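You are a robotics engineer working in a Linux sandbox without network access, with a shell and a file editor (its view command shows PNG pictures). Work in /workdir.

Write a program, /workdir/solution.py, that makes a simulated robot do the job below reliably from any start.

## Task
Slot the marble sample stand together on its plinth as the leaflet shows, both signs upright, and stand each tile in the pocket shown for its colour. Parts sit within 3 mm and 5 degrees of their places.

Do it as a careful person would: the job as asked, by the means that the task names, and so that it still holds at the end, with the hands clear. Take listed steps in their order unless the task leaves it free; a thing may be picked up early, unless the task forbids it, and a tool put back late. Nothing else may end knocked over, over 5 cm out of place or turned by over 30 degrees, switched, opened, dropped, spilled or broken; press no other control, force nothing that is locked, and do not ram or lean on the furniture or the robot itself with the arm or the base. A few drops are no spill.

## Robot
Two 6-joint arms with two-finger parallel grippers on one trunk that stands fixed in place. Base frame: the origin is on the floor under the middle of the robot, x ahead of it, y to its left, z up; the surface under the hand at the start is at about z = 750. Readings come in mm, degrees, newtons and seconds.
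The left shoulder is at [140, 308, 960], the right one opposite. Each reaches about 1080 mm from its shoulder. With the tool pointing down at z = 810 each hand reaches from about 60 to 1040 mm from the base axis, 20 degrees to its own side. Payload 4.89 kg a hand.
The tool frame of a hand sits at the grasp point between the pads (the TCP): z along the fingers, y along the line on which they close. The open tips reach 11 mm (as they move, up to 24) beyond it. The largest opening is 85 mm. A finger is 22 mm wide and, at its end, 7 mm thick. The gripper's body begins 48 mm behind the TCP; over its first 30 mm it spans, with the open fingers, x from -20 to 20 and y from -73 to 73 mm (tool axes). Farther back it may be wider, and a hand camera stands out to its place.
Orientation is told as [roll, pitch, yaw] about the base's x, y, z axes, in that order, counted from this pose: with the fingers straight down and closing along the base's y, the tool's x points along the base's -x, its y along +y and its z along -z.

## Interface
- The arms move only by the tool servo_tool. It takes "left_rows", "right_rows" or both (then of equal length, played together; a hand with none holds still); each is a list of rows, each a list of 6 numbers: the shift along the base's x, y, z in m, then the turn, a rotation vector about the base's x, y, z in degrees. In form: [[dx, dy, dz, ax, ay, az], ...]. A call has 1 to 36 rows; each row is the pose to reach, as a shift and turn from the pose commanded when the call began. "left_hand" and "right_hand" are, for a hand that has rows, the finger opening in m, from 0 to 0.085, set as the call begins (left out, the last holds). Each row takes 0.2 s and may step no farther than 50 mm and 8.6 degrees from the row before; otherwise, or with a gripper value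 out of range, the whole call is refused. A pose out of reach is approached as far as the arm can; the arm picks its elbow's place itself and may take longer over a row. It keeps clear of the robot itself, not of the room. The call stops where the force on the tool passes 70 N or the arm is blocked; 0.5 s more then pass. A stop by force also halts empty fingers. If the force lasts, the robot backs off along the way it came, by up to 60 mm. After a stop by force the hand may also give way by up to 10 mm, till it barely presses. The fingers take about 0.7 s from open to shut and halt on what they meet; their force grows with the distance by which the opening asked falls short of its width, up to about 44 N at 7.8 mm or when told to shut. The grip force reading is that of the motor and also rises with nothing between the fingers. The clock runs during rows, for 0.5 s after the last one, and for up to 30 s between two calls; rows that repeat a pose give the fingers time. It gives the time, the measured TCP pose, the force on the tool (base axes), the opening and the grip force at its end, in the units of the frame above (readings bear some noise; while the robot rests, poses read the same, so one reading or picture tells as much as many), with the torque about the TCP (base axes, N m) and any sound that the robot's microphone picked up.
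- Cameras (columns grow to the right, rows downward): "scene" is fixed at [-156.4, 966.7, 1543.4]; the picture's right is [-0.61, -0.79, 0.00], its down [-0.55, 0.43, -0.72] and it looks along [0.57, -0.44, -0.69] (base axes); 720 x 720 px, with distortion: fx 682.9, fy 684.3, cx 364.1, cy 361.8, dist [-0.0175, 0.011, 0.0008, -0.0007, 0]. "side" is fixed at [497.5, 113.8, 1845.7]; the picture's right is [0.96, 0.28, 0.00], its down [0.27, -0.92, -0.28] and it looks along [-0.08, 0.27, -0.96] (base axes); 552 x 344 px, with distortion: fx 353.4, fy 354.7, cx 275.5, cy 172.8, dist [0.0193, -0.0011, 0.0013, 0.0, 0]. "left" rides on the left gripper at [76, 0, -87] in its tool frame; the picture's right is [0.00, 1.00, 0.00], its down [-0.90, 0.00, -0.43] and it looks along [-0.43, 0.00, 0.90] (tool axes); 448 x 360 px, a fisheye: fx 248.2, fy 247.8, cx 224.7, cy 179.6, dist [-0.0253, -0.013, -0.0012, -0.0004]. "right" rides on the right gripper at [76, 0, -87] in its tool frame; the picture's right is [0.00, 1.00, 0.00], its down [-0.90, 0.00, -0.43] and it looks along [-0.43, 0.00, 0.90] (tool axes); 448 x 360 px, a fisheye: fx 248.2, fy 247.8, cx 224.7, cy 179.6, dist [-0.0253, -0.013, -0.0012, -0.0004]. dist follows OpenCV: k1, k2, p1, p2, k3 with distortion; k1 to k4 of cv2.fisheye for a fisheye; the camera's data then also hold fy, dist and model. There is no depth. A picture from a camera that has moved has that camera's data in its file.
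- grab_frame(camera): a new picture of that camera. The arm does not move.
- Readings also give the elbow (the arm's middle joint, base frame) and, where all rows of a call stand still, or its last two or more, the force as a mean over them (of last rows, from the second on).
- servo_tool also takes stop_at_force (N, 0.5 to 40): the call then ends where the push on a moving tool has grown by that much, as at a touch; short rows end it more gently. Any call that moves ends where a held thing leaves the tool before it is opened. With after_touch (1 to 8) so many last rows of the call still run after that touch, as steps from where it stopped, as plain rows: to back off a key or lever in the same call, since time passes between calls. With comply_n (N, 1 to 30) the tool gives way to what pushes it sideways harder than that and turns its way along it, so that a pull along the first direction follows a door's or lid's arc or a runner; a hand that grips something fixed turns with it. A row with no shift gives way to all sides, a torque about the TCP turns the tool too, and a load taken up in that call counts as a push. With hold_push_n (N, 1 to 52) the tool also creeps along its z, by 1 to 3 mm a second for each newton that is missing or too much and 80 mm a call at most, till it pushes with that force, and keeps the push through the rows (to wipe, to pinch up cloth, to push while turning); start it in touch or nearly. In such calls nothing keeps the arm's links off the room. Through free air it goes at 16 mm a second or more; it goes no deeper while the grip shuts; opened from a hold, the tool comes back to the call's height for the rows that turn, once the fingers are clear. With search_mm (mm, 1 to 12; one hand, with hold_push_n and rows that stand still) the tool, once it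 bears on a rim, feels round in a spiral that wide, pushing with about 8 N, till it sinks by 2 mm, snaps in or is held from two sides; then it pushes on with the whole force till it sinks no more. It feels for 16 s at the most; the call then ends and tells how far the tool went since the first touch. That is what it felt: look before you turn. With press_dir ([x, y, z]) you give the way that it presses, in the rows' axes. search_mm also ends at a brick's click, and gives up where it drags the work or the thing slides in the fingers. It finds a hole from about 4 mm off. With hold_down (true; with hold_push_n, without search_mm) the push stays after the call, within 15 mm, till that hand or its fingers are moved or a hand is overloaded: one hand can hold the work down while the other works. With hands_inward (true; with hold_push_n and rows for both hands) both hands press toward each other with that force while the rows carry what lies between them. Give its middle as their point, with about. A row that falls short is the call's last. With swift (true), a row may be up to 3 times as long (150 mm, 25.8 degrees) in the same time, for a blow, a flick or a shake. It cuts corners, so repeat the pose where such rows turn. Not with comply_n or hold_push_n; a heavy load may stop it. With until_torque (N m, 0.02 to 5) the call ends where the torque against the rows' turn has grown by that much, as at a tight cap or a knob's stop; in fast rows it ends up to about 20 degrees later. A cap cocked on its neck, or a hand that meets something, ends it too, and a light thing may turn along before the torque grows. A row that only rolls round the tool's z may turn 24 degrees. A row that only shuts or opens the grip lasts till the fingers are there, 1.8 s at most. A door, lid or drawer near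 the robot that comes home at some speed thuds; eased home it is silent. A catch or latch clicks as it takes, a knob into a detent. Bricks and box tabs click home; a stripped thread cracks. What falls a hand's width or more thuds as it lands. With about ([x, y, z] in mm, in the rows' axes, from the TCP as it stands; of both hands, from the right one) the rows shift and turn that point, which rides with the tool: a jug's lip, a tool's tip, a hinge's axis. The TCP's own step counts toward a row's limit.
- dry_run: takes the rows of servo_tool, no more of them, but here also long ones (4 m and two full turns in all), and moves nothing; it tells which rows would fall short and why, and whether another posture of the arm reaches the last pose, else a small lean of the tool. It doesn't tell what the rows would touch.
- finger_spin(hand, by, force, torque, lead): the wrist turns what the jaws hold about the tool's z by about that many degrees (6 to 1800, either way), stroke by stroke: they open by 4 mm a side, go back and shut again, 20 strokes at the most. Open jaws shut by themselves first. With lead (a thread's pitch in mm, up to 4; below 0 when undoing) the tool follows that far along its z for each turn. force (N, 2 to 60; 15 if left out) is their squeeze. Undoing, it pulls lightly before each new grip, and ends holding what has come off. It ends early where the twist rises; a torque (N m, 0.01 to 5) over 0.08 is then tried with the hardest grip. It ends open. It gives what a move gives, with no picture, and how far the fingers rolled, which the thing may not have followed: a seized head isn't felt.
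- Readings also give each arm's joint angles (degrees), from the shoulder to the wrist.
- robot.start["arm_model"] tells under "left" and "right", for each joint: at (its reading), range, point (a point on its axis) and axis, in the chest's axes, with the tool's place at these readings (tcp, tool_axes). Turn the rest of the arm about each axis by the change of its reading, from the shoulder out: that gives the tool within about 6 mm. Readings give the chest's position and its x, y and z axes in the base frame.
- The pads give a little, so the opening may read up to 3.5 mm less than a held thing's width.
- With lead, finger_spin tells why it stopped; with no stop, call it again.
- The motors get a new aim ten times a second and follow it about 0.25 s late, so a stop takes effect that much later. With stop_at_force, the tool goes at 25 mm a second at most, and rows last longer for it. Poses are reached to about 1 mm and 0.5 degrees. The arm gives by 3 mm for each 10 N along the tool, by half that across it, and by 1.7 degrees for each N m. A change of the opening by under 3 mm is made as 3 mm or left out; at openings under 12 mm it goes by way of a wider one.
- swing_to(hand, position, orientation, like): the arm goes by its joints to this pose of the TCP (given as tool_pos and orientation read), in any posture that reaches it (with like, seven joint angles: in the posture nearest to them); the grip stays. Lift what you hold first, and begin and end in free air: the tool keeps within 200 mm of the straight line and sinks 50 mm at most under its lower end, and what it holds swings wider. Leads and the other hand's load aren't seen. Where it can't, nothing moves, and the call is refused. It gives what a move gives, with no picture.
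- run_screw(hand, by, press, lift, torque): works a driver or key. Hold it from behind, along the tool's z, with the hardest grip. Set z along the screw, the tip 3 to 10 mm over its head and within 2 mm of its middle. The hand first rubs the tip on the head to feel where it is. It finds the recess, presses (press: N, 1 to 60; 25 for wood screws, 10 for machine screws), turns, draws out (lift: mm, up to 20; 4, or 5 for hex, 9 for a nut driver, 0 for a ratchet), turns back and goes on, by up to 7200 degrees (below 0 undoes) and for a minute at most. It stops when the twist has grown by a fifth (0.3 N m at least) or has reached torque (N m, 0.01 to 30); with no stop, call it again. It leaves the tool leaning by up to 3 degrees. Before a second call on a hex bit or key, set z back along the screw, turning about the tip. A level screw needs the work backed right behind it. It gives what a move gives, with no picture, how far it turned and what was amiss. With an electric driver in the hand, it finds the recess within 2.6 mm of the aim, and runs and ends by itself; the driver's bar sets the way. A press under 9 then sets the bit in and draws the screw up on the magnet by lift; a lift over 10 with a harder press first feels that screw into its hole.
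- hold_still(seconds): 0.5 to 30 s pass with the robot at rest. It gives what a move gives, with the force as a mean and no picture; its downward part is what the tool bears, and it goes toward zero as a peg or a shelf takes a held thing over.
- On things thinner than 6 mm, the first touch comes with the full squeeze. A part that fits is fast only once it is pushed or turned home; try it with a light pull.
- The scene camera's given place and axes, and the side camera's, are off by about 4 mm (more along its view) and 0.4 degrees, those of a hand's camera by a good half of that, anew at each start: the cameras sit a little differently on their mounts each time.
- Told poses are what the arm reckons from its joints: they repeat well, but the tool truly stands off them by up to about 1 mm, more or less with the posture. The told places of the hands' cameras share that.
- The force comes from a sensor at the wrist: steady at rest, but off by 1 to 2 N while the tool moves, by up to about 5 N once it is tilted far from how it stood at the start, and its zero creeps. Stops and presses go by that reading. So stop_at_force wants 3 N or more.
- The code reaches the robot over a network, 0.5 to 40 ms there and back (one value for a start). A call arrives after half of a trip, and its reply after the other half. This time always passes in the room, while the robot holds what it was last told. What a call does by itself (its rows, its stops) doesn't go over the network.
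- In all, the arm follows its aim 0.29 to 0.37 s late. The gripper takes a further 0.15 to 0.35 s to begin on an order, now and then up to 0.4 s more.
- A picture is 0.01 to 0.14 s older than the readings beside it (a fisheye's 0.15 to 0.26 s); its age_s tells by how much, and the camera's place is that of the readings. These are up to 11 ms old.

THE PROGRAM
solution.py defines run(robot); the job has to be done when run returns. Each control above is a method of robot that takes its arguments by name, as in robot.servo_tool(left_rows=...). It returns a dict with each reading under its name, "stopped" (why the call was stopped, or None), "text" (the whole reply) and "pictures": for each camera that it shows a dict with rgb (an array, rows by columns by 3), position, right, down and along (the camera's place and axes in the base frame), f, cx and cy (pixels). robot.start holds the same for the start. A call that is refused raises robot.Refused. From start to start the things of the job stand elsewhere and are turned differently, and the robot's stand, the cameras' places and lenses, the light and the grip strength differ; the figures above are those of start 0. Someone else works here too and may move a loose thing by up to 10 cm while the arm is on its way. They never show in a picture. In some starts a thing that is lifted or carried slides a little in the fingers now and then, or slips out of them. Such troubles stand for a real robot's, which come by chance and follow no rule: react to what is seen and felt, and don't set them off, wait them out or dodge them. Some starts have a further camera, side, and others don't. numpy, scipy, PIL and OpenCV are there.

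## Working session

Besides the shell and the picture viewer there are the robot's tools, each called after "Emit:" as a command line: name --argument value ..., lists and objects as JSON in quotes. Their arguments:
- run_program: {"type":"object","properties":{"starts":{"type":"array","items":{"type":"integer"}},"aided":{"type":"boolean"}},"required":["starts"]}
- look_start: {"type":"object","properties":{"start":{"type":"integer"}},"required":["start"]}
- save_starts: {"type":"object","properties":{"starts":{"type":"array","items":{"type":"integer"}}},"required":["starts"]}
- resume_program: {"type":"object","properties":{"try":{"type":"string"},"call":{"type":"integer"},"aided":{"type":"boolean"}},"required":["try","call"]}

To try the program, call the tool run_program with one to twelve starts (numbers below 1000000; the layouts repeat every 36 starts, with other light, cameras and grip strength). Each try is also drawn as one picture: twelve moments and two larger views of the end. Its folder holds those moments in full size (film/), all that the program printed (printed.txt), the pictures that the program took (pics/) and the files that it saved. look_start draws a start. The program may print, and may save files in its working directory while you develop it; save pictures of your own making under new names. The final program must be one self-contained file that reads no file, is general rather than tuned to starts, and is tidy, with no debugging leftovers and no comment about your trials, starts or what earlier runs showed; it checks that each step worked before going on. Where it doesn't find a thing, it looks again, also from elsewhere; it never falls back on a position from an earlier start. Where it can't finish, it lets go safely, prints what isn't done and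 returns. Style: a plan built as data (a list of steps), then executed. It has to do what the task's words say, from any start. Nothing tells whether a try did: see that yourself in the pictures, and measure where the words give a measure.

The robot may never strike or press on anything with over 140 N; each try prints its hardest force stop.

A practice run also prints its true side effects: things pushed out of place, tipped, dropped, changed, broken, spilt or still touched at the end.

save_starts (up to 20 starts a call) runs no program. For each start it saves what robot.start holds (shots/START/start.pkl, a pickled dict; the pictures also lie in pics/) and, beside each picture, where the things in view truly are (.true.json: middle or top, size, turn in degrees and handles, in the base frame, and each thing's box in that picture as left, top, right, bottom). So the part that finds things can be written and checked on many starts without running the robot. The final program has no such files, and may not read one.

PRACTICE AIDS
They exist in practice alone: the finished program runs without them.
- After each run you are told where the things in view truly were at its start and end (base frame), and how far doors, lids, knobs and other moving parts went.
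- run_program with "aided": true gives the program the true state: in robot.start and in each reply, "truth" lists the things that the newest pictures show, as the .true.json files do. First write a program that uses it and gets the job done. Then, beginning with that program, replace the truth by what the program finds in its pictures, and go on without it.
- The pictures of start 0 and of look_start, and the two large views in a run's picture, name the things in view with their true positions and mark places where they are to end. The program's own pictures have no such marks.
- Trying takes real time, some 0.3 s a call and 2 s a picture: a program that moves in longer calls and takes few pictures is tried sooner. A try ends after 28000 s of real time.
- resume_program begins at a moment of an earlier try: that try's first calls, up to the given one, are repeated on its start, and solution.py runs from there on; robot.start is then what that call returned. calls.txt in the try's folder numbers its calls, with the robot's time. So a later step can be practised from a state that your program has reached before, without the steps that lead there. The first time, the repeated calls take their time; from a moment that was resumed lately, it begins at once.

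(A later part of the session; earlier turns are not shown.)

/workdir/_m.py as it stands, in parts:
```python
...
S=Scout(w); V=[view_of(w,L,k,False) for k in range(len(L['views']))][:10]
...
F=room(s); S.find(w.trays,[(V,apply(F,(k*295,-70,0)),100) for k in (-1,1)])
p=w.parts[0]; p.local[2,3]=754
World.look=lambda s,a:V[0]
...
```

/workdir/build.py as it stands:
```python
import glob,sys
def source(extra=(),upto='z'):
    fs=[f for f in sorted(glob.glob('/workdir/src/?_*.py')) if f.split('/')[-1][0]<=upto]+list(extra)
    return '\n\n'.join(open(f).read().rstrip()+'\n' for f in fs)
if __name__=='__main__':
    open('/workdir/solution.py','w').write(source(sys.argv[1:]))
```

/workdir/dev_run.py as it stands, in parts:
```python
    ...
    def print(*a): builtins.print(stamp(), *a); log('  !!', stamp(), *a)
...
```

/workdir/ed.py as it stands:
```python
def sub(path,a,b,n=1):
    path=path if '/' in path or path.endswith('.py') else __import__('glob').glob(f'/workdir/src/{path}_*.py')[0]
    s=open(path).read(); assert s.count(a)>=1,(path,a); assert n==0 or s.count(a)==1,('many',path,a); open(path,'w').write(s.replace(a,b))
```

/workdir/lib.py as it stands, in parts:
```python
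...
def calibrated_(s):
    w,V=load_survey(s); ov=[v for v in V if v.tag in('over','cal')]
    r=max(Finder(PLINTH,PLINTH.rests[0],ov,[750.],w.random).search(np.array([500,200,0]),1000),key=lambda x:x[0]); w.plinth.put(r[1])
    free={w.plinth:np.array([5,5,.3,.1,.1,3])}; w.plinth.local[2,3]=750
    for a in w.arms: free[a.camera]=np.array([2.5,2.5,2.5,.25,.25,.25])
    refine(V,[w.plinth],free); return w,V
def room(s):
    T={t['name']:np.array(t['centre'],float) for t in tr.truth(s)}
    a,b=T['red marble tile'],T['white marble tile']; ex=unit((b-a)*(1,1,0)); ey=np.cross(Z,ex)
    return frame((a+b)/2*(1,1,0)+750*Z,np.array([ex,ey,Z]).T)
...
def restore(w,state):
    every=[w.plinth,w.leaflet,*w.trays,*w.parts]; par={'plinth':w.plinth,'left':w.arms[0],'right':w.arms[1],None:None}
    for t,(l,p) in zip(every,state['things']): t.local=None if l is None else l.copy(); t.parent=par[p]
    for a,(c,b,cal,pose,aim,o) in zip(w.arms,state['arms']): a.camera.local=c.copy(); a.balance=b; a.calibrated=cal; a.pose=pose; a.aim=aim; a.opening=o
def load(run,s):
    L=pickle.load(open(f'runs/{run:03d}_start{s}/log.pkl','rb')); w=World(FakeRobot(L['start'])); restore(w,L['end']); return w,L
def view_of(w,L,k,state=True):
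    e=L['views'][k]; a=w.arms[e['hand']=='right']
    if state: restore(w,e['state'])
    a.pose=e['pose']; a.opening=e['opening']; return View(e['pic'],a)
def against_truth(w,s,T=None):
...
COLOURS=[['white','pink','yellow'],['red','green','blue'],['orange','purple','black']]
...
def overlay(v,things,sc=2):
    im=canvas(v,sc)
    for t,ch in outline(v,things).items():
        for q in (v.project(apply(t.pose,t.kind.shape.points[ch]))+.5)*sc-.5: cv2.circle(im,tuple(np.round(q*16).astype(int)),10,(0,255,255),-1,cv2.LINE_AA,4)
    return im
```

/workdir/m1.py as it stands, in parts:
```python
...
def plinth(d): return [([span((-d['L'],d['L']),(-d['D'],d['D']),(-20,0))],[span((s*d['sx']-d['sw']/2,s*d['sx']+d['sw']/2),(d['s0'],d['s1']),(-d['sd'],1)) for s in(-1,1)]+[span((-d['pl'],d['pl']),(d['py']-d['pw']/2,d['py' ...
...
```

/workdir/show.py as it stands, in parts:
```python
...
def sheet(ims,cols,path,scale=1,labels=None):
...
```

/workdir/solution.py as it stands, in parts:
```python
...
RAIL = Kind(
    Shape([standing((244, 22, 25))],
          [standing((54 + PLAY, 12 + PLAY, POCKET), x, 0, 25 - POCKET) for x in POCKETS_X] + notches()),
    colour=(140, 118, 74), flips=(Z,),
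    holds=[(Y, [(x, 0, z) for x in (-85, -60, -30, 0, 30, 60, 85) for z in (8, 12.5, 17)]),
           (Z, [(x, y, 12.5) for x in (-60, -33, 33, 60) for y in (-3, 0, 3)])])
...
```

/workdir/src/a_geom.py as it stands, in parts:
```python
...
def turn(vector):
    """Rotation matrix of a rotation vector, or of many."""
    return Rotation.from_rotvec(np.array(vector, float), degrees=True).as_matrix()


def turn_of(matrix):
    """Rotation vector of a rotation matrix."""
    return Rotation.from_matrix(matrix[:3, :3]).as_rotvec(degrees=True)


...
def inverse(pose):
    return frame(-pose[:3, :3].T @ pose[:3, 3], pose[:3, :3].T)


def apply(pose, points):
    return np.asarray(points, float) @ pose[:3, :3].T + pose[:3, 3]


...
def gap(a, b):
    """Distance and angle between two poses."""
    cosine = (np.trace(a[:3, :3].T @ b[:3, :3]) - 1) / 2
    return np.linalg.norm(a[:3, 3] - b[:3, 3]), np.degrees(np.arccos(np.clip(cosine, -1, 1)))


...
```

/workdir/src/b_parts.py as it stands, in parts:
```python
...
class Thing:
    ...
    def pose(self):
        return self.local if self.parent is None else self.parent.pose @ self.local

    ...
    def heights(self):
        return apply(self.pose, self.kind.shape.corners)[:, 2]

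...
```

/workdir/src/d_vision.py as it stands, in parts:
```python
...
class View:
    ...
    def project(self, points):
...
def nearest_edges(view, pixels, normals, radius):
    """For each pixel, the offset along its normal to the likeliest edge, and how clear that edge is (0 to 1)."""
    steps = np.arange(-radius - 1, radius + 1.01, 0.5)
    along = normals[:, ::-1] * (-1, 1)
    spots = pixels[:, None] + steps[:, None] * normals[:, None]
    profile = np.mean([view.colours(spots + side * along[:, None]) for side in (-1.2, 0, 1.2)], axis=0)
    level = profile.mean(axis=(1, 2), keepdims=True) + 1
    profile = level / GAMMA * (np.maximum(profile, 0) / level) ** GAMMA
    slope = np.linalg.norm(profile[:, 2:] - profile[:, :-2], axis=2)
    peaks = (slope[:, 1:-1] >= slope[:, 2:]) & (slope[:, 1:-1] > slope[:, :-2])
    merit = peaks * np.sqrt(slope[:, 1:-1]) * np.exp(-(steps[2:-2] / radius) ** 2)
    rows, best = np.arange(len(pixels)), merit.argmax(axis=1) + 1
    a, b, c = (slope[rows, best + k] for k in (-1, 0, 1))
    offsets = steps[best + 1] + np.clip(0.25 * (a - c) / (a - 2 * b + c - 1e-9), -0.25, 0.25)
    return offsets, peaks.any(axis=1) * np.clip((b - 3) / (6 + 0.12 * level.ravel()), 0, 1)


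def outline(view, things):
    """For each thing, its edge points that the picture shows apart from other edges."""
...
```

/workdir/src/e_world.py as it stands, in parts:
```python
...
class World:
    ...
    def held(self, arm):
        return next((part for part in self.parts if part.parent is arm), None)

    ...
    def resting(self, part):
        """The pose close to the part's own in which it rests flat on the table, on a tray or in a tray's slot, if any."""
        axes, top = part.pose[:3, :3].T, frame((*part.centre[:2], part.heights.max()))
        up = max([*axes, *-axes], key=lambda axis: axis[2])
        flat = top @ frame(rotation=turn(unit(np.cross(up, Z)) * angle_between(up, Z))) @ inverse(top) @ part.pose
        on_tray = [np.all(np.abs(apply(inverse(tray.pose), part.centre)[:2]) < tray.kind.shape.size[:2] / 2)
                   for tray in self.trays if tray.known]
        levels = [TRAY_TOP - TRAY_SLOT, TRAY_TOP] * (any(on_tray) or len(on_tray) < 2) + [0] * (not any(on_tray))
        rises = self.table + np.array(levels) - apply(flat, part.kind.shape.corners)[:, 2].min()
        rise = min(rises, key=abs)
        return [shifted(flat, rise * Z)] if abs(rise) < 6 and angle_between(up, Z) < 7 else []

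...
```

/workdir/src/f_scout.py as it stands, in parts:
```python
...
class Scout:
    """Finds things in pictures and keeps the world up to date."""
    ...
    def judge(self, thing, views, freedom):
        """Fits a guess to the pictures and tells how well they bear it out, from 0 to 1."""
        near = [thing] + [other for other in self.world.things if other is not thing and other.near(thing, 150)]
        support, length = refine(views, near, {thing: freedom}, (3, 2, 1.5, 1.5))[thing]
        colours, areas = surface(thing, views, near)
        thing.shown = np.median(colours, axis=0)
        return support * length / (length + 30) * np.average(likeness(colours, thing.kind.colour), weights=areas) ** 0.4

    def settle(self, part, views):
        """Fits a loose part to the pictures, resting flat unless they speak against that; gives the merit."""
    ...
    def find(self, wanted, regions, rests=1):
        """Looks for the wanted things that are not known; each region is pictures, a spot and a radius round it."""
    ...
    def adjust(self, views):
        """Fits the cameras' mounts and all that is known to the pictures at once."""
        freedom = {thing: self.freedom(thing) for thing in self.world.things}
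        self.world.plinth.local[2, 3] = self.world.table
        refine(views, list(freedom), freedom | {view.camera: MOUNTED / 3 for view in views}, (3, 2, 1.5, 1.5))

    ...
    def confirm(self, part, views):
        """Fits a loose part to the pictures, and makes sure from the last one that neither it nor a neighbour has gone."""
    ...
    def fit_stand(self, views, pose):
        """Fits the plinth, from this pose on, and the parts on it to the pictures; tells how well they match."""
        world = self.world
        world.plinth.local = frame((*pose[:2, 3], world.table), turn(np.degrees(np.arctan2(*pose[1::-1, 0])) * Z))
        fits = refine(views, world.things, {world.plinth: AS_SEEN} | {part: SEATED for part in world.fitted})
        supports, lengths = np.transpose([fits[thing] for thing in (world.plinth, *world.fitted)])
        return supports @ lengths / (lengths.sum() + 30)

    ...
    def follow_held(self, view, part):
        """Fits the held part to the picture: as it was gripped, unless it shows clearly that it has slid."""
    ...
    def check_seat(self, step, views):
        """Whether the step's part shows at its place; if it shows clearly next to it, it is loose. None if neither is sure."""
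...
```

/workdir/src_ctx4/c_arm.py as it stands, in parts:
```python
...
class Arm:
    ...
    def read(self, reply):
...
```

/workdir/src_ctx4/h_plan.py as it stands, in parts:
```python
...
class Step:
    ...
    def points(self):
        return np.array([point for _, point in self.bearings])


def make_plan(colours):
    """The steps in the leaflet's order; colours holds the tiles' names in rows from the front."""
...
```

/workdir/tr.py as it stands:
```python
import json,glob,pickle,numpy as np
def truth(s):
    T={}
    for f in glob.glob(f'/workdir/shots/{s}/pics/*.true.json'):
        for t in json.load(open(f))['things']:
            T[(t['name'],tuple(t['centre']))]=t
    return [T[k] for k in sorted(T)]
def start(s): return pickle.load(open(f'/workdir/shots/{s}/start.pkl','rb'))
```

```bash
cd /workdir && python - <<'E'
from ed import sub
sub('_m.py',"p=w.parts[0]; p.local[2,3]=754","w.plinth.local[2,3]=750\nfor p in w.loose: S.settle(p,V)")
E
for s in 30 27 3; do python _m.py $s 2>&1 | grep -v '^ ' | cut -c1-120 | tail -22; done
```

```text
the brass plate: no way is found to take the brass plate
the brass plate r STAGE c504.1 w5 tip[0 0 9] tilt0/0 cam[ 75  11 102] drop0 40 15
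the brass plate r STAGE c505.7 w5 tip[15  0  9] tilt8/7 cam[-98  38  91] drop0 61 25
the brass plate r STAGE c507.6 w5 tip[30  0  9] tilt15/15 cam[-106   79   79] drop0 85 36
the brass plate: the right arm finds no free way
the brass plate r STAGE c503.8 w5 tip[30  0  9] tilt15/15 cam[-20 131  79] drop0 93 42
the brass plate: the right arm finds no free way
the brass plate r STAGE c504.2 w5 tip[30  0  9] tilt15/15 cam[-106   79   79] drop0 94 43
the brass plate: the right arm finds no free way
the brass plate r STAGE c504.2 w5 tip[30  0  9] tilt15/15 cam[-106   79   79] drop0 95 44
the brass plate: the right arm finds no free way
the brass plate r STAGE c502.1 w5 tip[30  0  9] tilt15/15 cam[-131   15   79] drop0 96 45
the brass plate r STAGE c503.7 w5 tip[15  0  9] tilt8/8 cam[-45  -7 111] drop0 106 50
the brass plate r STAGE c506.0 w5 tip[15  0  9] tilt8/7 cam[-98  38  91] drop0 135 62
the brass plate r STAGE c508.9 w5 tip[30  0  9] tilt15/15 cam[-82 104  79] drop0 162 74
the brass plate: the right arm finds no free way
the brass plate r STAGE c504.1 w5 tip[30  0  9] tilt15/15 cam[-131   15   79] drop0 170 80
Traceback (most recent call last):
lib.Trouble: the brass plate could not be fitted
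the brass plate: no way is found to take the brass plate
the brass plate: no way is found to take the brass plate
the brass plate: no way is found to take the brass plate
the brass plate: no way is found to take the brass plate
the brass plate: no way is found to take the brass plate
the brass plate: no way is found to take the brass plate
the brass plate: no way is found to take the brass plate
the brass plate: no way is found to take the brass plate
the brass plate: no way is found to take the brass plate
the brass plate: no way is found to take the brass plate
the brass plate: no way is found to take the brass plate
the brass plate: no way is found to take the brass plate
Traceback (most recent call last):
lib.Trouble: the brass plate could not be fitted
the brass plate l final c1.0 w5 tip[-15   0  13] tilt0/0 cam[ 61   0 124] drop0 0 0
the left side l final c0.2 w10 tip[ 0 26 50] tilt8/7 cam[  0 -64 151] drop0 29 14
the right side l final c0.2 w10 tip[ 0 26 50] tilt8/7 cam[  0 -64 151] drop0 59 27
the front rail l final c0.9 w22 tip[ 0  0 13] tilt7/7 cam[ 90   0 113] drop0 87 40
the middle rail l final c0.1 w22 tip[0 0 8] tilt0/0 cam[ 76   0 119] drop0 122 58
the back rail l final c0.5 w22 tip[30  0  8] tilt15/7 cam[-31   0 128] drop0 157 77
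the header sign l final c0.4 w6 tip[35  0 18] tilt0/0 cam[111   0 129] drop0 192 95
the orange tile l final c0.3 w54 tip[ 0 -3 30] tilt7/7 cam[  0 -92 127] drop0 226 113
the black tile l final c0.3 w54 tip[ 0 -3 30] tilt7/7 cam[  0 -92 127] drop0 259 128
the purple tile l final c4.6 w54 tip[ 0 -3 48] tilt0/0 cam[  0 -79 155] drop8 281 140
the red tile l final c0.2 w54 tip[ 0  0 30] tilt7/7 cam[  0 -89 127] drop0 299 152
the blue tile l final c0.2 w54 tip[ 0  0 30] tilt7/7 cam[  0 -89 127] drop0 321 164
the green tile l final c4.6 w54 tip[ 0 -3 48] tilt0/0 cam[  0 -79 155] drop8 351 178
the white tile l final c0.2 w54 tip[ 0 -3 30] tilt0/0 cam[  0 -79 137] drop0 370 190
the yellow tile l final c0.2 w54 tip[ 0 -3 30] tilt0/0 cam[  0 -79 137] drop0 391 202
the pink tile l final c4.6 w54 tip[ 0 -3 48] tilt0/0 cam[  0 -79 155] drop8 421 216
[]
448.8000000000001
```

```bash
cd /workdir && cat > _a.py <<'E'
from lib import *
for run,s in ((9,30),(9,27),(9,3),(9,11),(12,1),(12,17)):
    w,L=load(run,s); n=min(len(L['views']),12)
    restore(w,L['views'][n-1]['state'])
    V=[view_of(w,L,k,False) for k in range(n)]
    for a in w.arms: a.pose=a.aim=a.home
    S=Scout(w); w.plinth.local[2,3]=750
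    ms=[]
    oj=S.judge
    for p in w.parts+w.trays: p.local=None; p.parent=None
    F=room(s); spots=[apply(F,(k*295,-70,0)) for k in (-1,1)]
    def near(sp): return V[:2]+sorted(V[2:],key=lambda v:np.linalg.norm(np.cross(v.pose[:3,:3]@turn(10*X)@Z,sp-v.eye)))[:2]
    t=time.time()
    R=[(near(sp),sp,280) for sp in spots]
    S.find(w.parts,R); S.find(w.trays,[(a,b,120) for a,b,_ in R]); S.adjust(V)
    m=[S.settle(p,V) for p in w.loose]
    print(run,s,round(time.time()-t),[t.known for t in w.trays],against_truth(w,s)); print('   ',np.round(m,2), 'plate',w.parts[0].known and w.parts[0].heights.min())
E
python _a.py
```

```text
9 30 24 [False, False] plinth(-2,1,-0) brass plate ? header sign ? side(-1,1,0) side(1,-0,0) rail(-1,0,0) rail(0,0,0) rail(0,1,0) white(-0,0,0) pink(-0,-1,-0) yellow(-1,0,0) red tile ? green tile ? blue(0,-0,0) orange tile ? purple tile ? black(-1,-0,-0)
    [0.62 0.65 0.69 0.72 0.62 0.69 0.67 0.67 0.59 0.56] plate False
9 27 16 [True, True] plinth(0,1,-0) header(-0,0,-0) side(-1,0,-0) side(-1,0,-0) rail(-1,-0,0) rail(0,-0,1) rail(0,0,-0)t90 white(-0,-0,0) pink(-0,0,0) yellow(0,0,0) red(-0,-0,0) green(0,0,0) blue(-0,-0,0) orange(-0,-0,0) purple(0,1,0) black(-0,1,-0)
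    [0.72 0.6  0.71 0.66 0.83 0.78 0.81 0.68 0.73 0.61 0.6  0.68 0.75 0.64 0.59 0.68] plate 754.0318419798122
9 3 16 [True, True] plinth(0,0,-0) header(-0,-0,-0) side(-0,1,-0) side(0,0,-0) rail(1,-0,0) rail(-0,0,0) rail(-0,-0,1)t11 white(-0,0,0) pink(0,1,0) yellow(-0,-1,0) red(-1,1,-0) green(0,0,0) blue(-0,1,-0) orange(-0,-0,0) purple(0,-1,0) black(0,1,-0)
    [0.65 0.54 0.65 0.69 0.85 0.83 0.82 0.71 0.68 0.65 0.63 0.6  0.65 0.59 0.63 0.69] plate 753.9536113004383
9 11 17 [True, True] plinth(-0,0,-0) header(1,-0,-4) side(-0,0,-0) side(-1,1,0) rail(-0,0,0) rail(0,1,0) rail(-0,0,0)t10 white(-0,1,0) pink(0,1,0) yellow(0,-0,0) red(-1,0,-0) green(0,-0,0) blue(0,-0,-0) orange(0,0,0) purple(-0,0,0) black(-0,1,-0)
    [0.72 0.5  0.75 0.61 0.78 0.77 0.76 0.76 0.74 0.62 0.65 0.56 0.71 0.62 0.55 0.7 ] plate 754.0964901169152
12 1 18 [True, True] plinth(-0,-0,-0) header(-1,0,-0) side(-0,1,-0) side(-0,0,-0) rail(0,-0,0) rail(-0,0,0) rail(-0,-1,0) white(0,-0,-0) pink(1,0,-0) yellow(1,-0,-0) red(-0,0,-0) green(-0,-1,0) blue(0,-0,-0) orange(0,-0,-0) purple(-0,-1,0) black(-0,1,-0)
    [0.64 0.63 0.71 0.73 0.8  0.78 0.79 0.81 0.76 0.73 0.6  0.68 0.7  0.69 0.68 0.67] plate 753.9363097433691
12 17 16 [True, True] plinth(-0,-1,-0) header(-0,-0,-0) side(-0,-0,0) side(-1,0,-0) rail(0,-1,1) rail(0,0,0) rail(0,-0,0) white(0,0,-0) pink(-1,0,0) yellow(0,-0,0) red(-1,-1,0) green(0,-0,0) blue(-1,-1,0) orange(-0,1,-0) purple(0,-0,0) black(-1,0,-0)
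    [0.66 0.66 0.82 0.7  0.81 0.8  0.79 0.77 0.72 0.76 0.67 0.7  0.72 0.68 0.71 0.69] plate 753.9953145517927
```

```bash
cd /workdir && cat > _a.py <<'E'
from lib import *
ims=[]
for run,s in ((9,30),(9,27),(9,3),(9,11),(12,1),(12,17)):
    w,L=load(run,s); n=min(len(L['views']),12)
    restore(w,L['views'][n-1]['state'])
    V=[view_of(w,L,k,False) for k in range(n)]
    for a in w.arms: a.pose=a.aim=a.home
    S=Scout(w); w.plinth.local[2,3]=750
    for p in w.parts+w.trays: p.local=None; p.parent=None
    F=room(s); spots=[apply(F,(k*295,-70,0)) for k in (-1,1)]
    def near(sp): return V[:2]+sorted(V[2:],key=lambda v:np.linalg.norm(np.cross(v.pose[:3,:3]@turn(10*X)@Z,sp-v.eye)))[:2]
    R=[(near(sp),sp,280) for sp in spots]
    seen=[]
    os_=S.sightings
    def sg(*a): r=os_(*a); seen.extend(r); return r
    S.sightings=sg
    S.find(w.parts,R); S.find(w.trays,[(a,b,120) for a,b,_ in R]); 
    out={}
    for m,g in seen:
        d=[(np.linalg.norm(g.centre-t.centre)) for t in w.things if t.kind.shape is g.kind.shape]
        nm=[t.name for t in w.parts+w.trays if t.kind is g.kind][0].split()[-1]
        key=(nm,'T' if d and min(d)<1.5 else 'near' if d and min(d)<15 else 'F')
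        out[key]=max(out.get(key,0),m)
    print(run,s,' '.join(f'{k[0]}:{k[1]}={v:.2f}' for k,v in sorted(out.items()) if k[1]!='T' or k[0] in('tray','sign','plate')))
    h=w.parts[1]
    if h.known: print('   header',h.heights.min(),[apply(inverse(t.pose),h.centre).round() for t in w.trays if t.known])
    if s in (30,11): ims+= [overlay(v,w.things,1.5) for r in R for v in r[0][2:]]
sheet(ims,3,'v/a.png')
E
python _a.py
```

```text
9 30 plate:F=0.51 rail:F=0.58 rail:near=0.47 side:F=0.43 side:near=0.39 sign:F=0.50 tile:F=0.51 tile:near=0.50 tray:F=0.44
9 27 plate:F=0.38 plate:T=0.72 rail:F=0.60 rail:near=0.42 side:F=0.35 sign:F=0.46 sign:T=0.58 tile:F=0.41 tray:F=0.57 tray:T=0.64
   header 751.8134787851116 [array([-587.,  -91.,   28.]), array([  -0., -120.,   29.])]
9 3 plate:F=0.41 plate:T=0.66 rail:F=0.65 rail:near=0.61 side:F=0.29 sign:F=0.42 sign:T=0.54 sign:near=0.48 tile:F=0.48 tile:near=0.42 tray:F=0.67 tray:T=0.67
   header 752.5298261063326 [array([  1., 130.,  29.]), array([-560., -183.,   29.])]
9 11 plate:F=0.47 plate:T=0.61 rail:F=0.70 rail:near=0.53 side:F=0.40 sign:F=0.46 sign:T=0.55 tile:F=0.53 tile:near=0.51 tray:F=0.65 tray:T=0.70 tray:near=0.35
   header 751.5933031770561 [array([620., 143.,  27.]), array([ -2., 146.,  28.])]
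12 1 plate:F=0.46 plate:T=0.69 plate:near=0.59 rail:F=0.70 rail:near=0.69 side:F=0.38 side:near=0.49 sign:F=0.58 sign:T=0.63 tile:F=0.45 tile:near=0.51 tray:F=0.75 tray:T=0.77
   header 753.6089005823693 [array([  1., 130.,  30.]), array([596., 129.,  28.])]
12 17 plate:F=0.45 plate:T=0.69 rail:F=0.64 rail:near=0.46 side:F=0.31 sign:F=0.52 sign:T=0.61 tile:F=0.45 tile:near=0.46 tray:F=0.76 tray:T=0.77
   header 750.9244741488469 [array([-590., -145.,   27.]), array([ -0., 139.,  28.])]
```

View /workdir/v/a.png

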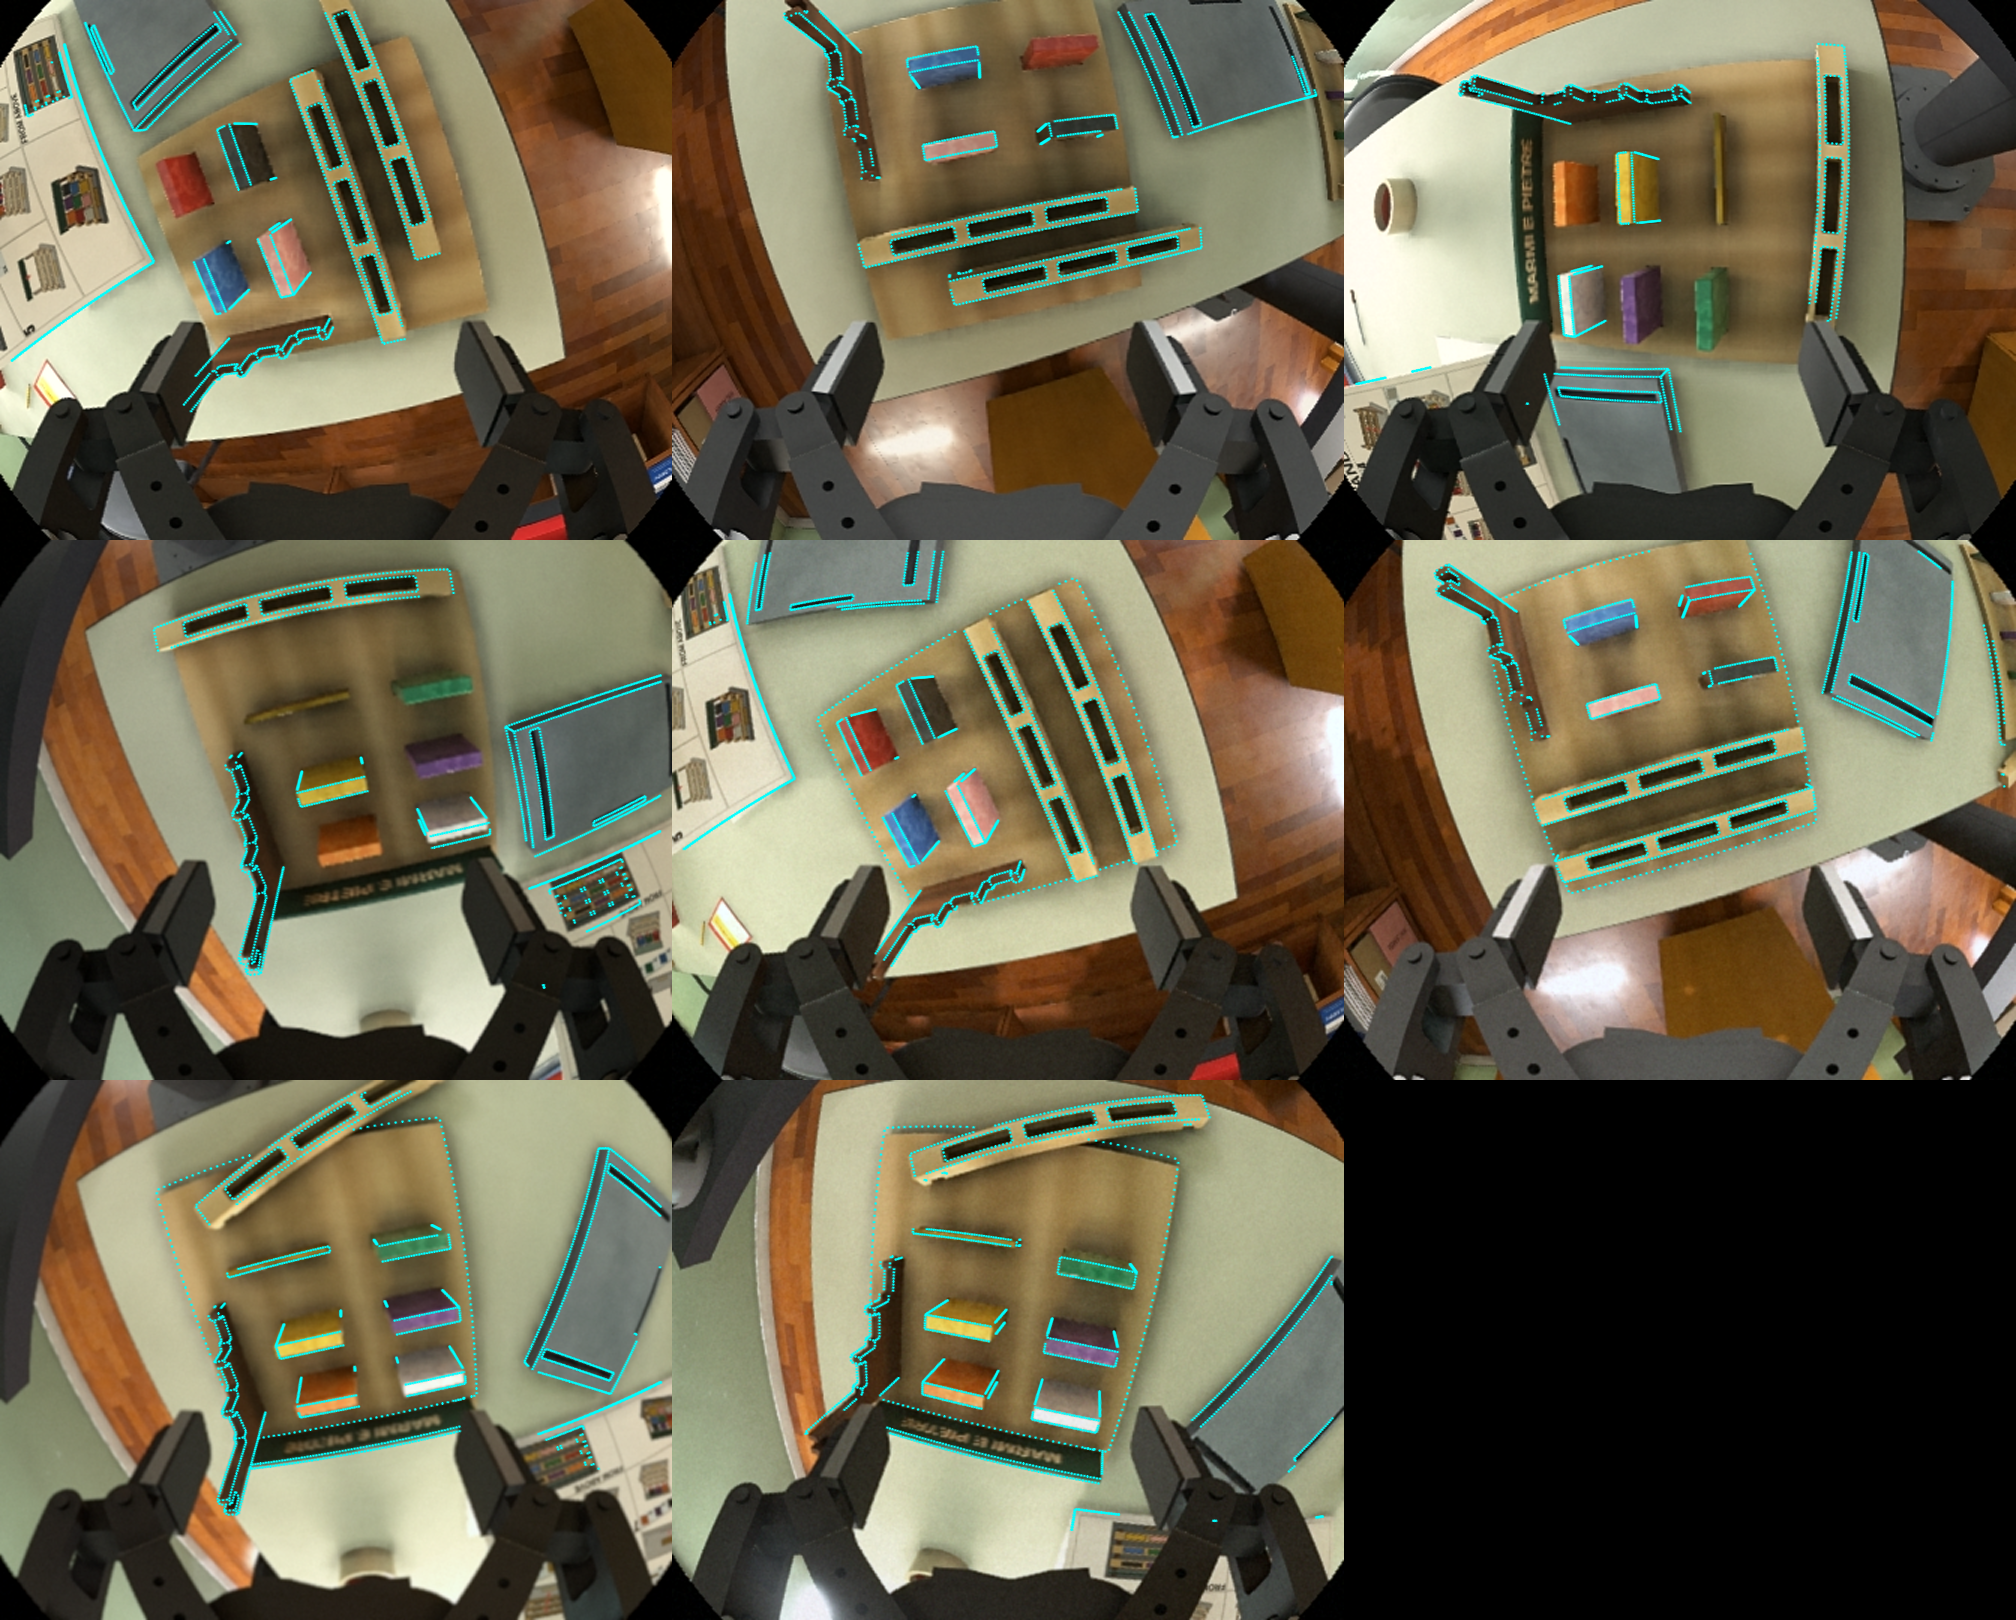

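```bash
cd /workdir && python - <<'E'
from ed import sub
sub('src/e_world.py',"< tray.kind.shape.size[:2] / 2)","< tray.kind.shape.size[:2] / 2 + 10)")
E
cat > _a.py <<'E'
from lib import *
for s in (1,17):
    w,L=load(12,s); S=Scout(w); print(len(L['views']))
    plan=make_plan(COLOURS)
    out=[]
    for k in range(11,len(L['views'])):
        v=view_of(w,L,k); a=w.arms[L['views'][k]['hand']=='right']; h=w.held(a); t=time.time()
        a.holding=a.opening
        st=S.fit_stand([v],w.plinth.pose)
        if h:
            b=h.local; m=S.follow_held(v,h); out.append(f'{k}:{h.name[:6]} h{m:.2f} d{gap(b,h.local)[0]:.1f} s{st:.2f} {time.time()-t:.1f}s')
        else:
            p=min(w.loose,key=lambda p:np.linalg.norm((p.centre-a.pose[:3,3])[:2]))
            if np.linalg.norm((p.centre-a.pose[:3,3])[:2])<70:
                b=p.pose
                try: S.confirm(p,[v]); r=f'{S.judge(p,[v],AS_EXPECTED):.2f} d{gap(b,p.pose)[0]:.1f}'
                except Changed as e: r=str(e)
                out.append(f'{k}:{p.name[:6]} conf {r} {time.time()-t:.1f}s')
            else:
                f=min(w.fitted,key=lambda p:np.linalg.norm((p.centre-a.pose[:3,3])[:2]),default=None)
                if f:
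                    step=min([x for x in plan if x.kind is f.kind],key=lambda x:gap(x.place,f.local)[0]); step.part=f
                    S.merits=[]; oj=S.judge
                    r=S.check_seat(step,[v]); out.append(f'{k}:{f.name[:6]} seat {r} s{st:.2f} {time.time()-t:.1f}s')
    print(' | '.join(out))
E
python _a.py
```

```text
125/tmp/sol_4757.py:809: RuntimeWarning: invalid value encountered in power
  profile = level / GAMMA * (np.maximum(profile, 0) / level) ** GAMMA
Traceback (most recent call last):
  File "/workdir/_a.py", line 13, in <module>
    p=min(w.loose,key=lambda p:np.linalg.norm((p.centre-a.pose[:3,3])[:2]))
ValueError: min() iterable argument is empty
```

```bash
cd /workdir && python - <<'E'
from ed import sub
sub('src/d_vision.py',"for side in (-1.2, 0, 1.2)], axis=0)\n","for side in (-1.2, 0, 1.2)], axis=0).clip(0)\n")
sub('src/d_vision.py',"(np.maximum(profile, 0) / level)","(profile / level)")
sub('_a.py',"p=min(w.loose,key","p=min(w.loose or [w.plinth],key")
sub('_a.py',"if np.linalg.norm((p.centre-a.pose[:3,3])[:2])<70","if w.loose and np.linalg.norm((p.centre-a.pose[:3,3])[:2])<70")
E
python _a.py
```

```text
125
13:brass  conf 0.71 d0.5 0.1s | 14:brass  conf 0.59 d0.1 0.1s | 15:brass  h0.75 d8.1 s0.77 0.2s | 16:brass  h0.78 d0.1 s0.70 0.2s | 17:brass  h0.72 d0.0 s0.73 0.2s | 18:brass  seat True s0.73 0.1s | 19:side conf 0.52 d0.7 0.1s | 20:side conf 0.53 d0.2 0.1s | 21:side h0.78 d0.5 s0.78 0.2s | 22:side h0.77 d0.2 s0.74 0.2s | 23:side h0.71 d0.4 s0.67 0.2s | 24:side seat True s0.74 0.2s | 25:side conf 0.70 d0.5 0.1s | 26:side conf 0.72 d0.3 0.1s | 27:side h0.68 d0.3 s0.80 0.2s | 28:side h0.73 d0.3 s0.66 0.2s | 29:side h0.64 d5.8 s0.61 0.2s | 30:side h0.72 d5.3 s0.73 0.2s | 31:side h0.73 d2.5 s0.70 0.2s | 32:side h0.66 d5.3 s0.67 0.2s |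 33:side h0.69 d5.5 s0.67 0.2s | 34:side h0.67 d5.3 s0.68 0.2s | 35:side h0.67 d6.4 s0.62 0.2s | 36:side h0.71 d5.5 s0.72 0.2s | 37:side h0.71 d4.7 s0.69 0.2s | 38:side h0.65 d5.4 s0.65 0.2s | 39:side h0.77 d4.9 s0.72 0.2s | 40:side h0.73 d5.4 s0.71 0.2s | 41:side h0.79 d6.1 s0.52 0.2s | 42:side seat True s0.75 0.2s | 43:rail conf 0.71 d0.5 0.0s | 44:rail conf 0.72 d0.3 0.0s | 45:rail h0.92 d0.3 s0.67 0.3s | 46:rail h0.88 d3.1 s0.69 0.2s | 47:rail h0.86 d0.1 s0.75 0.2s | 48:rail seat True s0.77 0.2s | 49:rail conf 0.73 d0.9 0.1s | 50:rail conf 0.74 d0.3 0.0s | 51:rail h0.84 d0.2 s0.85 0.3s | 52:rail h0.85 d0.1 s0.83 0.3s | 53:rail h0.84 d0.1 s0.75 0.2s | 54:rail seat True s0.81 0.2s | 55:rail conf 0.72 d1.1 0.0s | 56:rail conf 0.71 d0.2 0.0s | 57:rail h0.81 d0.3 s0.82 0.3s | 58:rail h0.87 d0.3 s0.78 0.2s | 59:rail h0.86 d0.2 s0.79 0.2s | 60:rail seat True s0.81 0.2s | 61:header conf 0.47 d1.2 0.0s | 62:header conf 0.54 d0.1 0.0s | 63:header h0.61 d6.0 s0.49 0.2s | 64:header h0.71 d13.2 s0.54 0.2s | 65:header h0.42 d0.0 s0.55 0.2s | 66:header seat None s0.77 0.2s | 67:orange conf 0.59 d0.3 0.1s | 68:orange conf 0.57 d0.5 0.1s | 69:orange h0.77 d0.4 s0.77 0.3s | 70:orange h0.84 d1.9 s0.81 0.3s | 71:orange h0.73 d2.5 s0.78 0.3s | 72:orange seat True s0.77 0.2s | 73:black  conf 0.61 d0.9 0.1s | 74:black  conf 0.64 d0.4 0.1s | 75:black  h0.66 d1.4 s0.79 0.3s | 76:black  h0.59 d5.7 s0.80 0.3s | 77:black  h0.60 d5.9 s0.77 0.3s | 78:black  seat True s0.81 0.2s | 79:purple conf 0.73 d0.5 0.1s | 80:purple conf 0.71 d0.2 0.1s | 81:purple h0.67 d0.3 s0.79 0.3s | 82:purple h0.70 d0.5 s0.78 0.3s | 83:purple h0.65 d4.0 s0.78 0.3s | 84:rail seat True s0.71 0.3s | 85:red ti conf 0.64 d0.2 0.1s | 86:red ti conf 0.73 d1.1 0.1s | 87:red ti h0.72 d0.7 s0.74 0.3s | 88:red ti h0.78 d2.2 s0.69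 0.3s | 89:red ti h0.80 d1.5 s0.70 0.2s | 90:red ti seat True s0.68 0.3s | 91:blue t conf 0.72 d0.4 0.1s | 92:blue t conf 0.82 d2.8 0.0s | 93:blue t h0.69 d6.0 s0.71 0.3s | 94:blue t h0.57 d0.7 s0.65 0.3s | 95:blue t h0.72 d0.9 s0.68 0.2s | 96:blue t seat True s0.68 0.3s | 97:green  conf 0.64 d0.4 0.1s | 98:green  conf 0.73 d4.8 0.1s | 99:green  h0.69 d5.0 s0.71 0.3s | 100:green  h0.74 d4.3 s0.73 0.3s | 101:green  h0.69 d5.4 s0.75 0.3s | 102:green  seat True s0.73 0.3s | 103:white  conf 0.65 d0.8 0.1s | 104:white  conf 0.45 d0.4 0.1s | 105:white  h0.89 d4.2 s0.72 0.3s | 106:white  h0.90 d2.8 s0.72 0.3s | 107:white  h0.92 d2.6 s0.72 0.2s | 108:white  seat True s0.68 0.2s | 109:yellow conf 0.79 d0.3 0.1s | 110:yellow conf 0.74 d3.2 0.0s | 111:yellow h0.84 d2.4 s0.72 0.3s | 112:yellow h0.87 d2.8 s0.70 0.3s | 113:yellow h0.76 d2.2 s0.63 0.2s | 114:yellow seat True s0.70 0.3s | 115:pink t conf 0.69 d0.2 0.1s | 116:pink t conf 0.57 d1.9 0.0s | 117:pink t h0.67 d2.7 s0.62 0.2s | 118:pink t h0.72 d1.9 s0.59 0.2s | 119:pink t conf 0.46 d1.9 0.1s | 120:pink t conf 0.47 d0.3 0.1s | 121:pink t h0.83 d0.5 s0.62 0.3s | 122:pink t h0.86 d2.1 s0.66 0.3s | 123:pink t h0.80 d2.4 s0.66 0.3s | 124:pink t seat True s0.62 0.3s
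74
11:brass  conf 0.54 d1.1 0.0s | 12:brass  h0.76 d6.3 s0.86 0.2s | 13:brass  h0.74 d9.4 s0.68 0.2s | 14:brass  h0.76 d3.8 s0.85 0.2s | 15:brass  h0.76 d3.7 s0.61 0.2s | 16:brass  h0.83 d0.1 s0.74 0.2s | 17:brass  h0.79 d4.3 s0.70 0.2s | 18:brass  h0.88 d0.0 s0.67 0.2s | 19:brass  h0.80 d3.7 s0.63 0.2s | 20:brass  h0.81 d12.0 s0.70 0.2s | 21:brass  h0.83 d0.0 s0.70 0.2s | 22:brass  seat True s0.68 0.1s | 23:side conf 0.61 d0.5 0.1s | 24:side conf 0.61 d1.1 0.1s | 25:side h0.80 d0.3 s0.79 0.2s | 26:side h0.75 d0.3 s0.82 0.2s | 27:side h0.72 d0.1 s0.78 0.2s | 28:side seat True s0.79 0.1s | 29:side conf 0.70 d0.7 0.1s | 30:side conf 0.65 d0.6 0.1s | 31:side h0.79 d0.4 s0.81 0.2s | 32:side h0.78 d0.0 s0.70 0.2s | 33:side h0.75 d0.5 s0.73 0.2s | 34:side seat True s0.80 0.1s | 35:rail conf 0.72 d0.2 0.0s | 36:rail conf 0.70 d0.2 0.0s | 37:rail h0.81 d0.2 s0.73 0.2s | 38:rail h0.81 d0.1 s0.74 0.2s | 39:rail h0.86 d0.0 s0.69 0.2s | 40:rail seat True s0.77 0.1s | 41:rail conf 0.76 d0.1 0.1s | 42:rail conf 0.75 d0.4 0.0s | 43:rail h0.89 d0.3 s0.87 0.2s | 44:rail h0.89 d0.1 s0.86 0.2s | 45:rail h0.89 d0.1 s0.83 0.2s | 46:rail seat True s0.83 0.2s | 47:rail conf 0.69 d0.3 0.1s | 48:rail conf 0.74 d0.4 0.1s | 49:rail h0.86 d0.3 s0.81 0.3s | 50:rail h0.89 d0.1 s0.80 0.3s | 51:rail h0.87 d0.1 s0.75 0.2s | 52:rail seat True s0.79 0.2s | 53:header conf the header sign is not where it was 0.1s | 54:header conf 0.51 d5.1 0.0s | 55:header conf 0.45 d0.2 0.0s | 56:header h0.78 d4.9 s0.88 0.2s | 57:header h0.79 d0.0 s0.89 0.2s | 58:header h0.78 d0.0 s0.89 0.2s | 59:header h0.74 d0.0 s0.89 0.2s | 60:header h0.81 d0.0 s0.90 0.2s | 61:header h0.81 d0.0 s0.90 0.2s | 62:header h0.77 d6.5 s0.87 0.2s | 63:header h0.79 d0.0 s0.89 0.2s | 64:header h0.79 d0.0 s0.90 0.2s | 65:header h0.77 d0.0 s0.90 0.2s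 | 66:header h0.77 d7.1 s0.88 0.2s | 67:header h0.80 d0.0 s0.88 0.2s | 68:header h0.75 d0.0 s0.92 0.2s | 69:header h0.76 d0.0 s0.90 0.2s | 70:header h0.82 d6.3 s0.88 0.2s | 71:header h0.81 d0.0 s0.89 0.2s | 72:header h0.76 d0.0 s0.91 0.2s | 73:header h0.79 d0.0 s0.90 0.2s
```

```bash
cd /workdir && cat > _a.py <<'E'
from lib import *
exec(open('dev_log.py').read())
def terr(part,T):
    key = {'brass plate': 'plate', 'header sign': 'header'}.get(part.name, part.name.split()[0])
    T = [t for t in T or [] if key in t['name']]
    if not T: return ''
    t = min(T, key=lambda t: np.linalg.norm(part.centre - t['centre']))
    return f1((part.centre - t['centre']) @ part.parent.pose[:3, :3])
for s in (1,17):
    w,L=load(12,s); S=Scout(w); prev=None
    for k in range(11,len(L['views'])):
        v=view_of(w,L,k); a=w.arms[L['views'][k]['hand']=='right']; h=w.held(a); T=L['views'][k]['truth']
        a.holding=a.opening
        if not h: prev=None; continue
        if prev is not None: h.local=prev; n+=1
        else: n=0
        if n>3 or h.kind is RAIL: prev=h.local; continue
        b=h.local; e0=terr(h,T); m=S.follow_held(v,h); d=h.local@inverse(b); prev=h.local
        print(k,h.name[:7],f'{m:.2f}',f1(d[:3,3]),f1(turn_of(d)),e0 if n==0 else '','->',terr(h,T))
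E
python _a.py | sed 's/-0\.0/0/g; s/0\.0/0/g'
```

```text
Traceback (most recent call last):
  File "/workdir/_a.py", line 19, in <module>
    print(k,h.name[:7],f'{m:.2f}',f1(d[:3,3]),f1(turn_of(d)),e0 if n==0 else '','->',terr(h,T))
                                  ^^
NameError: name 'f1' is not defined
```

```bash
cd /workdir && cat >> lib.py <<'E'
def f1(v): return '(' + ' '.join(f'{x:.1f}' for x in np.ravel(v)) + ')'
E
sed -i "/dev_log/d" _a.py; python _a.py | sed 's/-0\.0/0/g; s/0\.0/0/g'
```

```text
15 brass p 0.75 (-4.8 0.2 5.9) (-0.2 -1.0 0.2)  -> 
16 brass p 0.81 (0 0 0) (0 0 0.1)  -> 
17 brass p 0.70 (0 0 0) (0 0 0.1)  -> 
21 side 0.78 (-0.3 0.1 0) (-0.1 -0.1 0.1)  -> 
22 side 0.77 (0 0 0.1) (-0.1 0 0)  -> 
23 side 0.71 (0 0 -0.1) (0.1 0.1 -0.1)  -> 
27 side 0.68 (-0.1 -0.2 -0.1) (0 0.2 0.1)  -> 
28 side 0.73 (-1.0 -0.1 0.2) (0 -2.2 0.1)  -> 
29 side 0.68 (-1.9 0 0.1) (0.1 5.9 -0.1)  -> 
30 side 0.72 (-0.1 0 0.1) (0 0 0)  -> 
63 header  0.55 (1.8 0 5.3) (0 -6.9 -0.3)  -> 
64 header  0.66 (1.7 0 10.2) (0 -7.3 -0.1)  -> 
65 header  0.52 (0 0 0) (0 0 -0.1)  -> 
69 orange  0.77 (-0.7 0.1 0.3) (-0.1 1.1 0)  -> 
70 orange  0.84 (0.4 -0.1 0.2) (0 -0.7 0)  -> 
71 orange  0.81 (-0.1 0 0) (0 0 0)  -> 
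75 black t 0.65 (0.2 -0.1 -1.2) (0.1 0.5 0.1)  -> 
76 black t 0.60 (1.7 -0.1 7.8) (0.1 -1.2 0)  -> 
77 black t 0.54 (-4.9 -0.1 -4.8) (0 -1.5 0.1)  -> 
81 purple  0.67 (0 0 -0.3) (-0.1 0.1 0)  -> 
82 purple  0.68 (-0.1 -0.1 -0.1) (0.1 -0.4 0)  -> 
83 purple  0.66 (0.1 0 -0.1) (0 0 0)  -> 
87 red til 0.72 (-0.5 0 -0.1) (0.1 -0.2 -0.1)  -> 
88 red til 0.80 (-1.5 -0.1 1.3) (0 1.4 0)  -> 
89 red til 0.80 (-0.1 0 0) (0 -0.1 0)  -> 
93 blue ti 0.68 (-3.7 -0.1 -3.0) (0.1 7.6 0)  -> 
94 blue ti 0.71 (0 0 0.1) (0 0 0)  -> 
95 blue ti 0.64 (-5.3 0 -6.2) (0 -0.9 0)  -> 
99 green t 0.70 (2.9 0.1 -3.3) (0 -5.6 0)  -> 
100 green t 0.76 (-0.4 0 -0.4) (0 0.2 0)  -> 
101 green t 0.74 (0 0 -0.1) (0 0.1 0)  -> 
105 white t 0.88 (0.1 0.1 -1.0) (0 -4.6 0)  -> 
106 white t 0.90 (0.1 0 0) (0 0 0)  -> 
107 white t 0.91 (0 0 0) (0 0.1 0)  -> 
111 yellow  0.87 (1.1 0 -2.3) (-0.1 -0.3 0)  -> 
112 yellow  0.86 (0 0 0) (0 0 0)  -> 
113 yellow  0.82 (-0.1 0 0) (0 0 0)  -> 
117 pink ti 0.67 (0.1 -0.3 -1.3) (0.1 -3.1 0)  -> 
118 pink ti 0.72 (-0.1 0 0.1) (0 -0.1 0)  -> 
121 pink ti 0.83 (-0.3 -0.2 -0.2) (0.1 0 0.1)  -> 
122 pink ti 0.85 (-0.1 -0.1 -0.1) (0 0.1 0.1)  -> 
123 pink ti 0.79 (0 0 0.1) (0 0 0)  -> 
12 brass p 0.76 (1.6 0.2 6.1) (-0.2 0 0.1)  -> 
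13 brass p 0.76 (0.1 0 0) (0 0.1 0)  -> 
14 brass p 0.77 (0 0 0) (0 0 0.1)  -> 
15 brass p 0.78 (0 -0.1 0) (0 0 0)  -> 
25 side 0.80 (-0.1 0.1 -0.3) (0 0 0.1)  -> 
26 side 0.75 (0.2 0 -0.2) (0.1 0.1 0)  -> 
27 side 0.72 (0 0.1 0) (0 0 -0.1)  -> 
31 side 0.79 (-0.3 0 -0.3) (0 0.1 0.1)  -> 
32 side 0.79 (-0.2 0 0) (0 0 0)  -> 
33 side 0.78 (-0.1 0 0) (0.1 0 0)  -> 
56 header  0.77 (0 0.1 0) (0 0 0)  -> 
57 header  0.76 (0 0 0) (0 0 0)  -> 
58 header  0.80 (0 0 0) (0 0 -0.1)  -> 
59 header  0.78 (0 0 0) (0 0 0)  -> 
```

```bash
cd /workdir && cat > _a.py <<'E'
from lib import *
w,L=load(12,1); S=Scout(w); ims=[]
for k0,k in ((15,15),(75,76),(93,93),(99,99),(105,105),(63,63)):
    v=view_of(w,L,k0); a=w.arms[L['views'][k]['hand']=='right']; h=w.held(a); g=h.local
    v=view_of(w,L,k); h.local=g; a.holding=a.opening
    v2=copy.copy(v); v2.rgb=255*(v.rgb/255)**.75
    im=overlay(v2,[h],2)
    S.follow_held(v,h)
    for t,ch in outline(v,[h]).items():
        for q in (v.project(apply(t.pose,t.kind.shape.points[ch]))+.5)*2-.5: cv2.circle(im,tuple(np.round(q*16).astype(int)),12,(255,0,0),-1,cv2.LINE_AA,4)
    ims.append(im[120:720,150:750])
sheet(ims,3,'v/a.png')
E
python _a.py
```

```text
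(no output)
```

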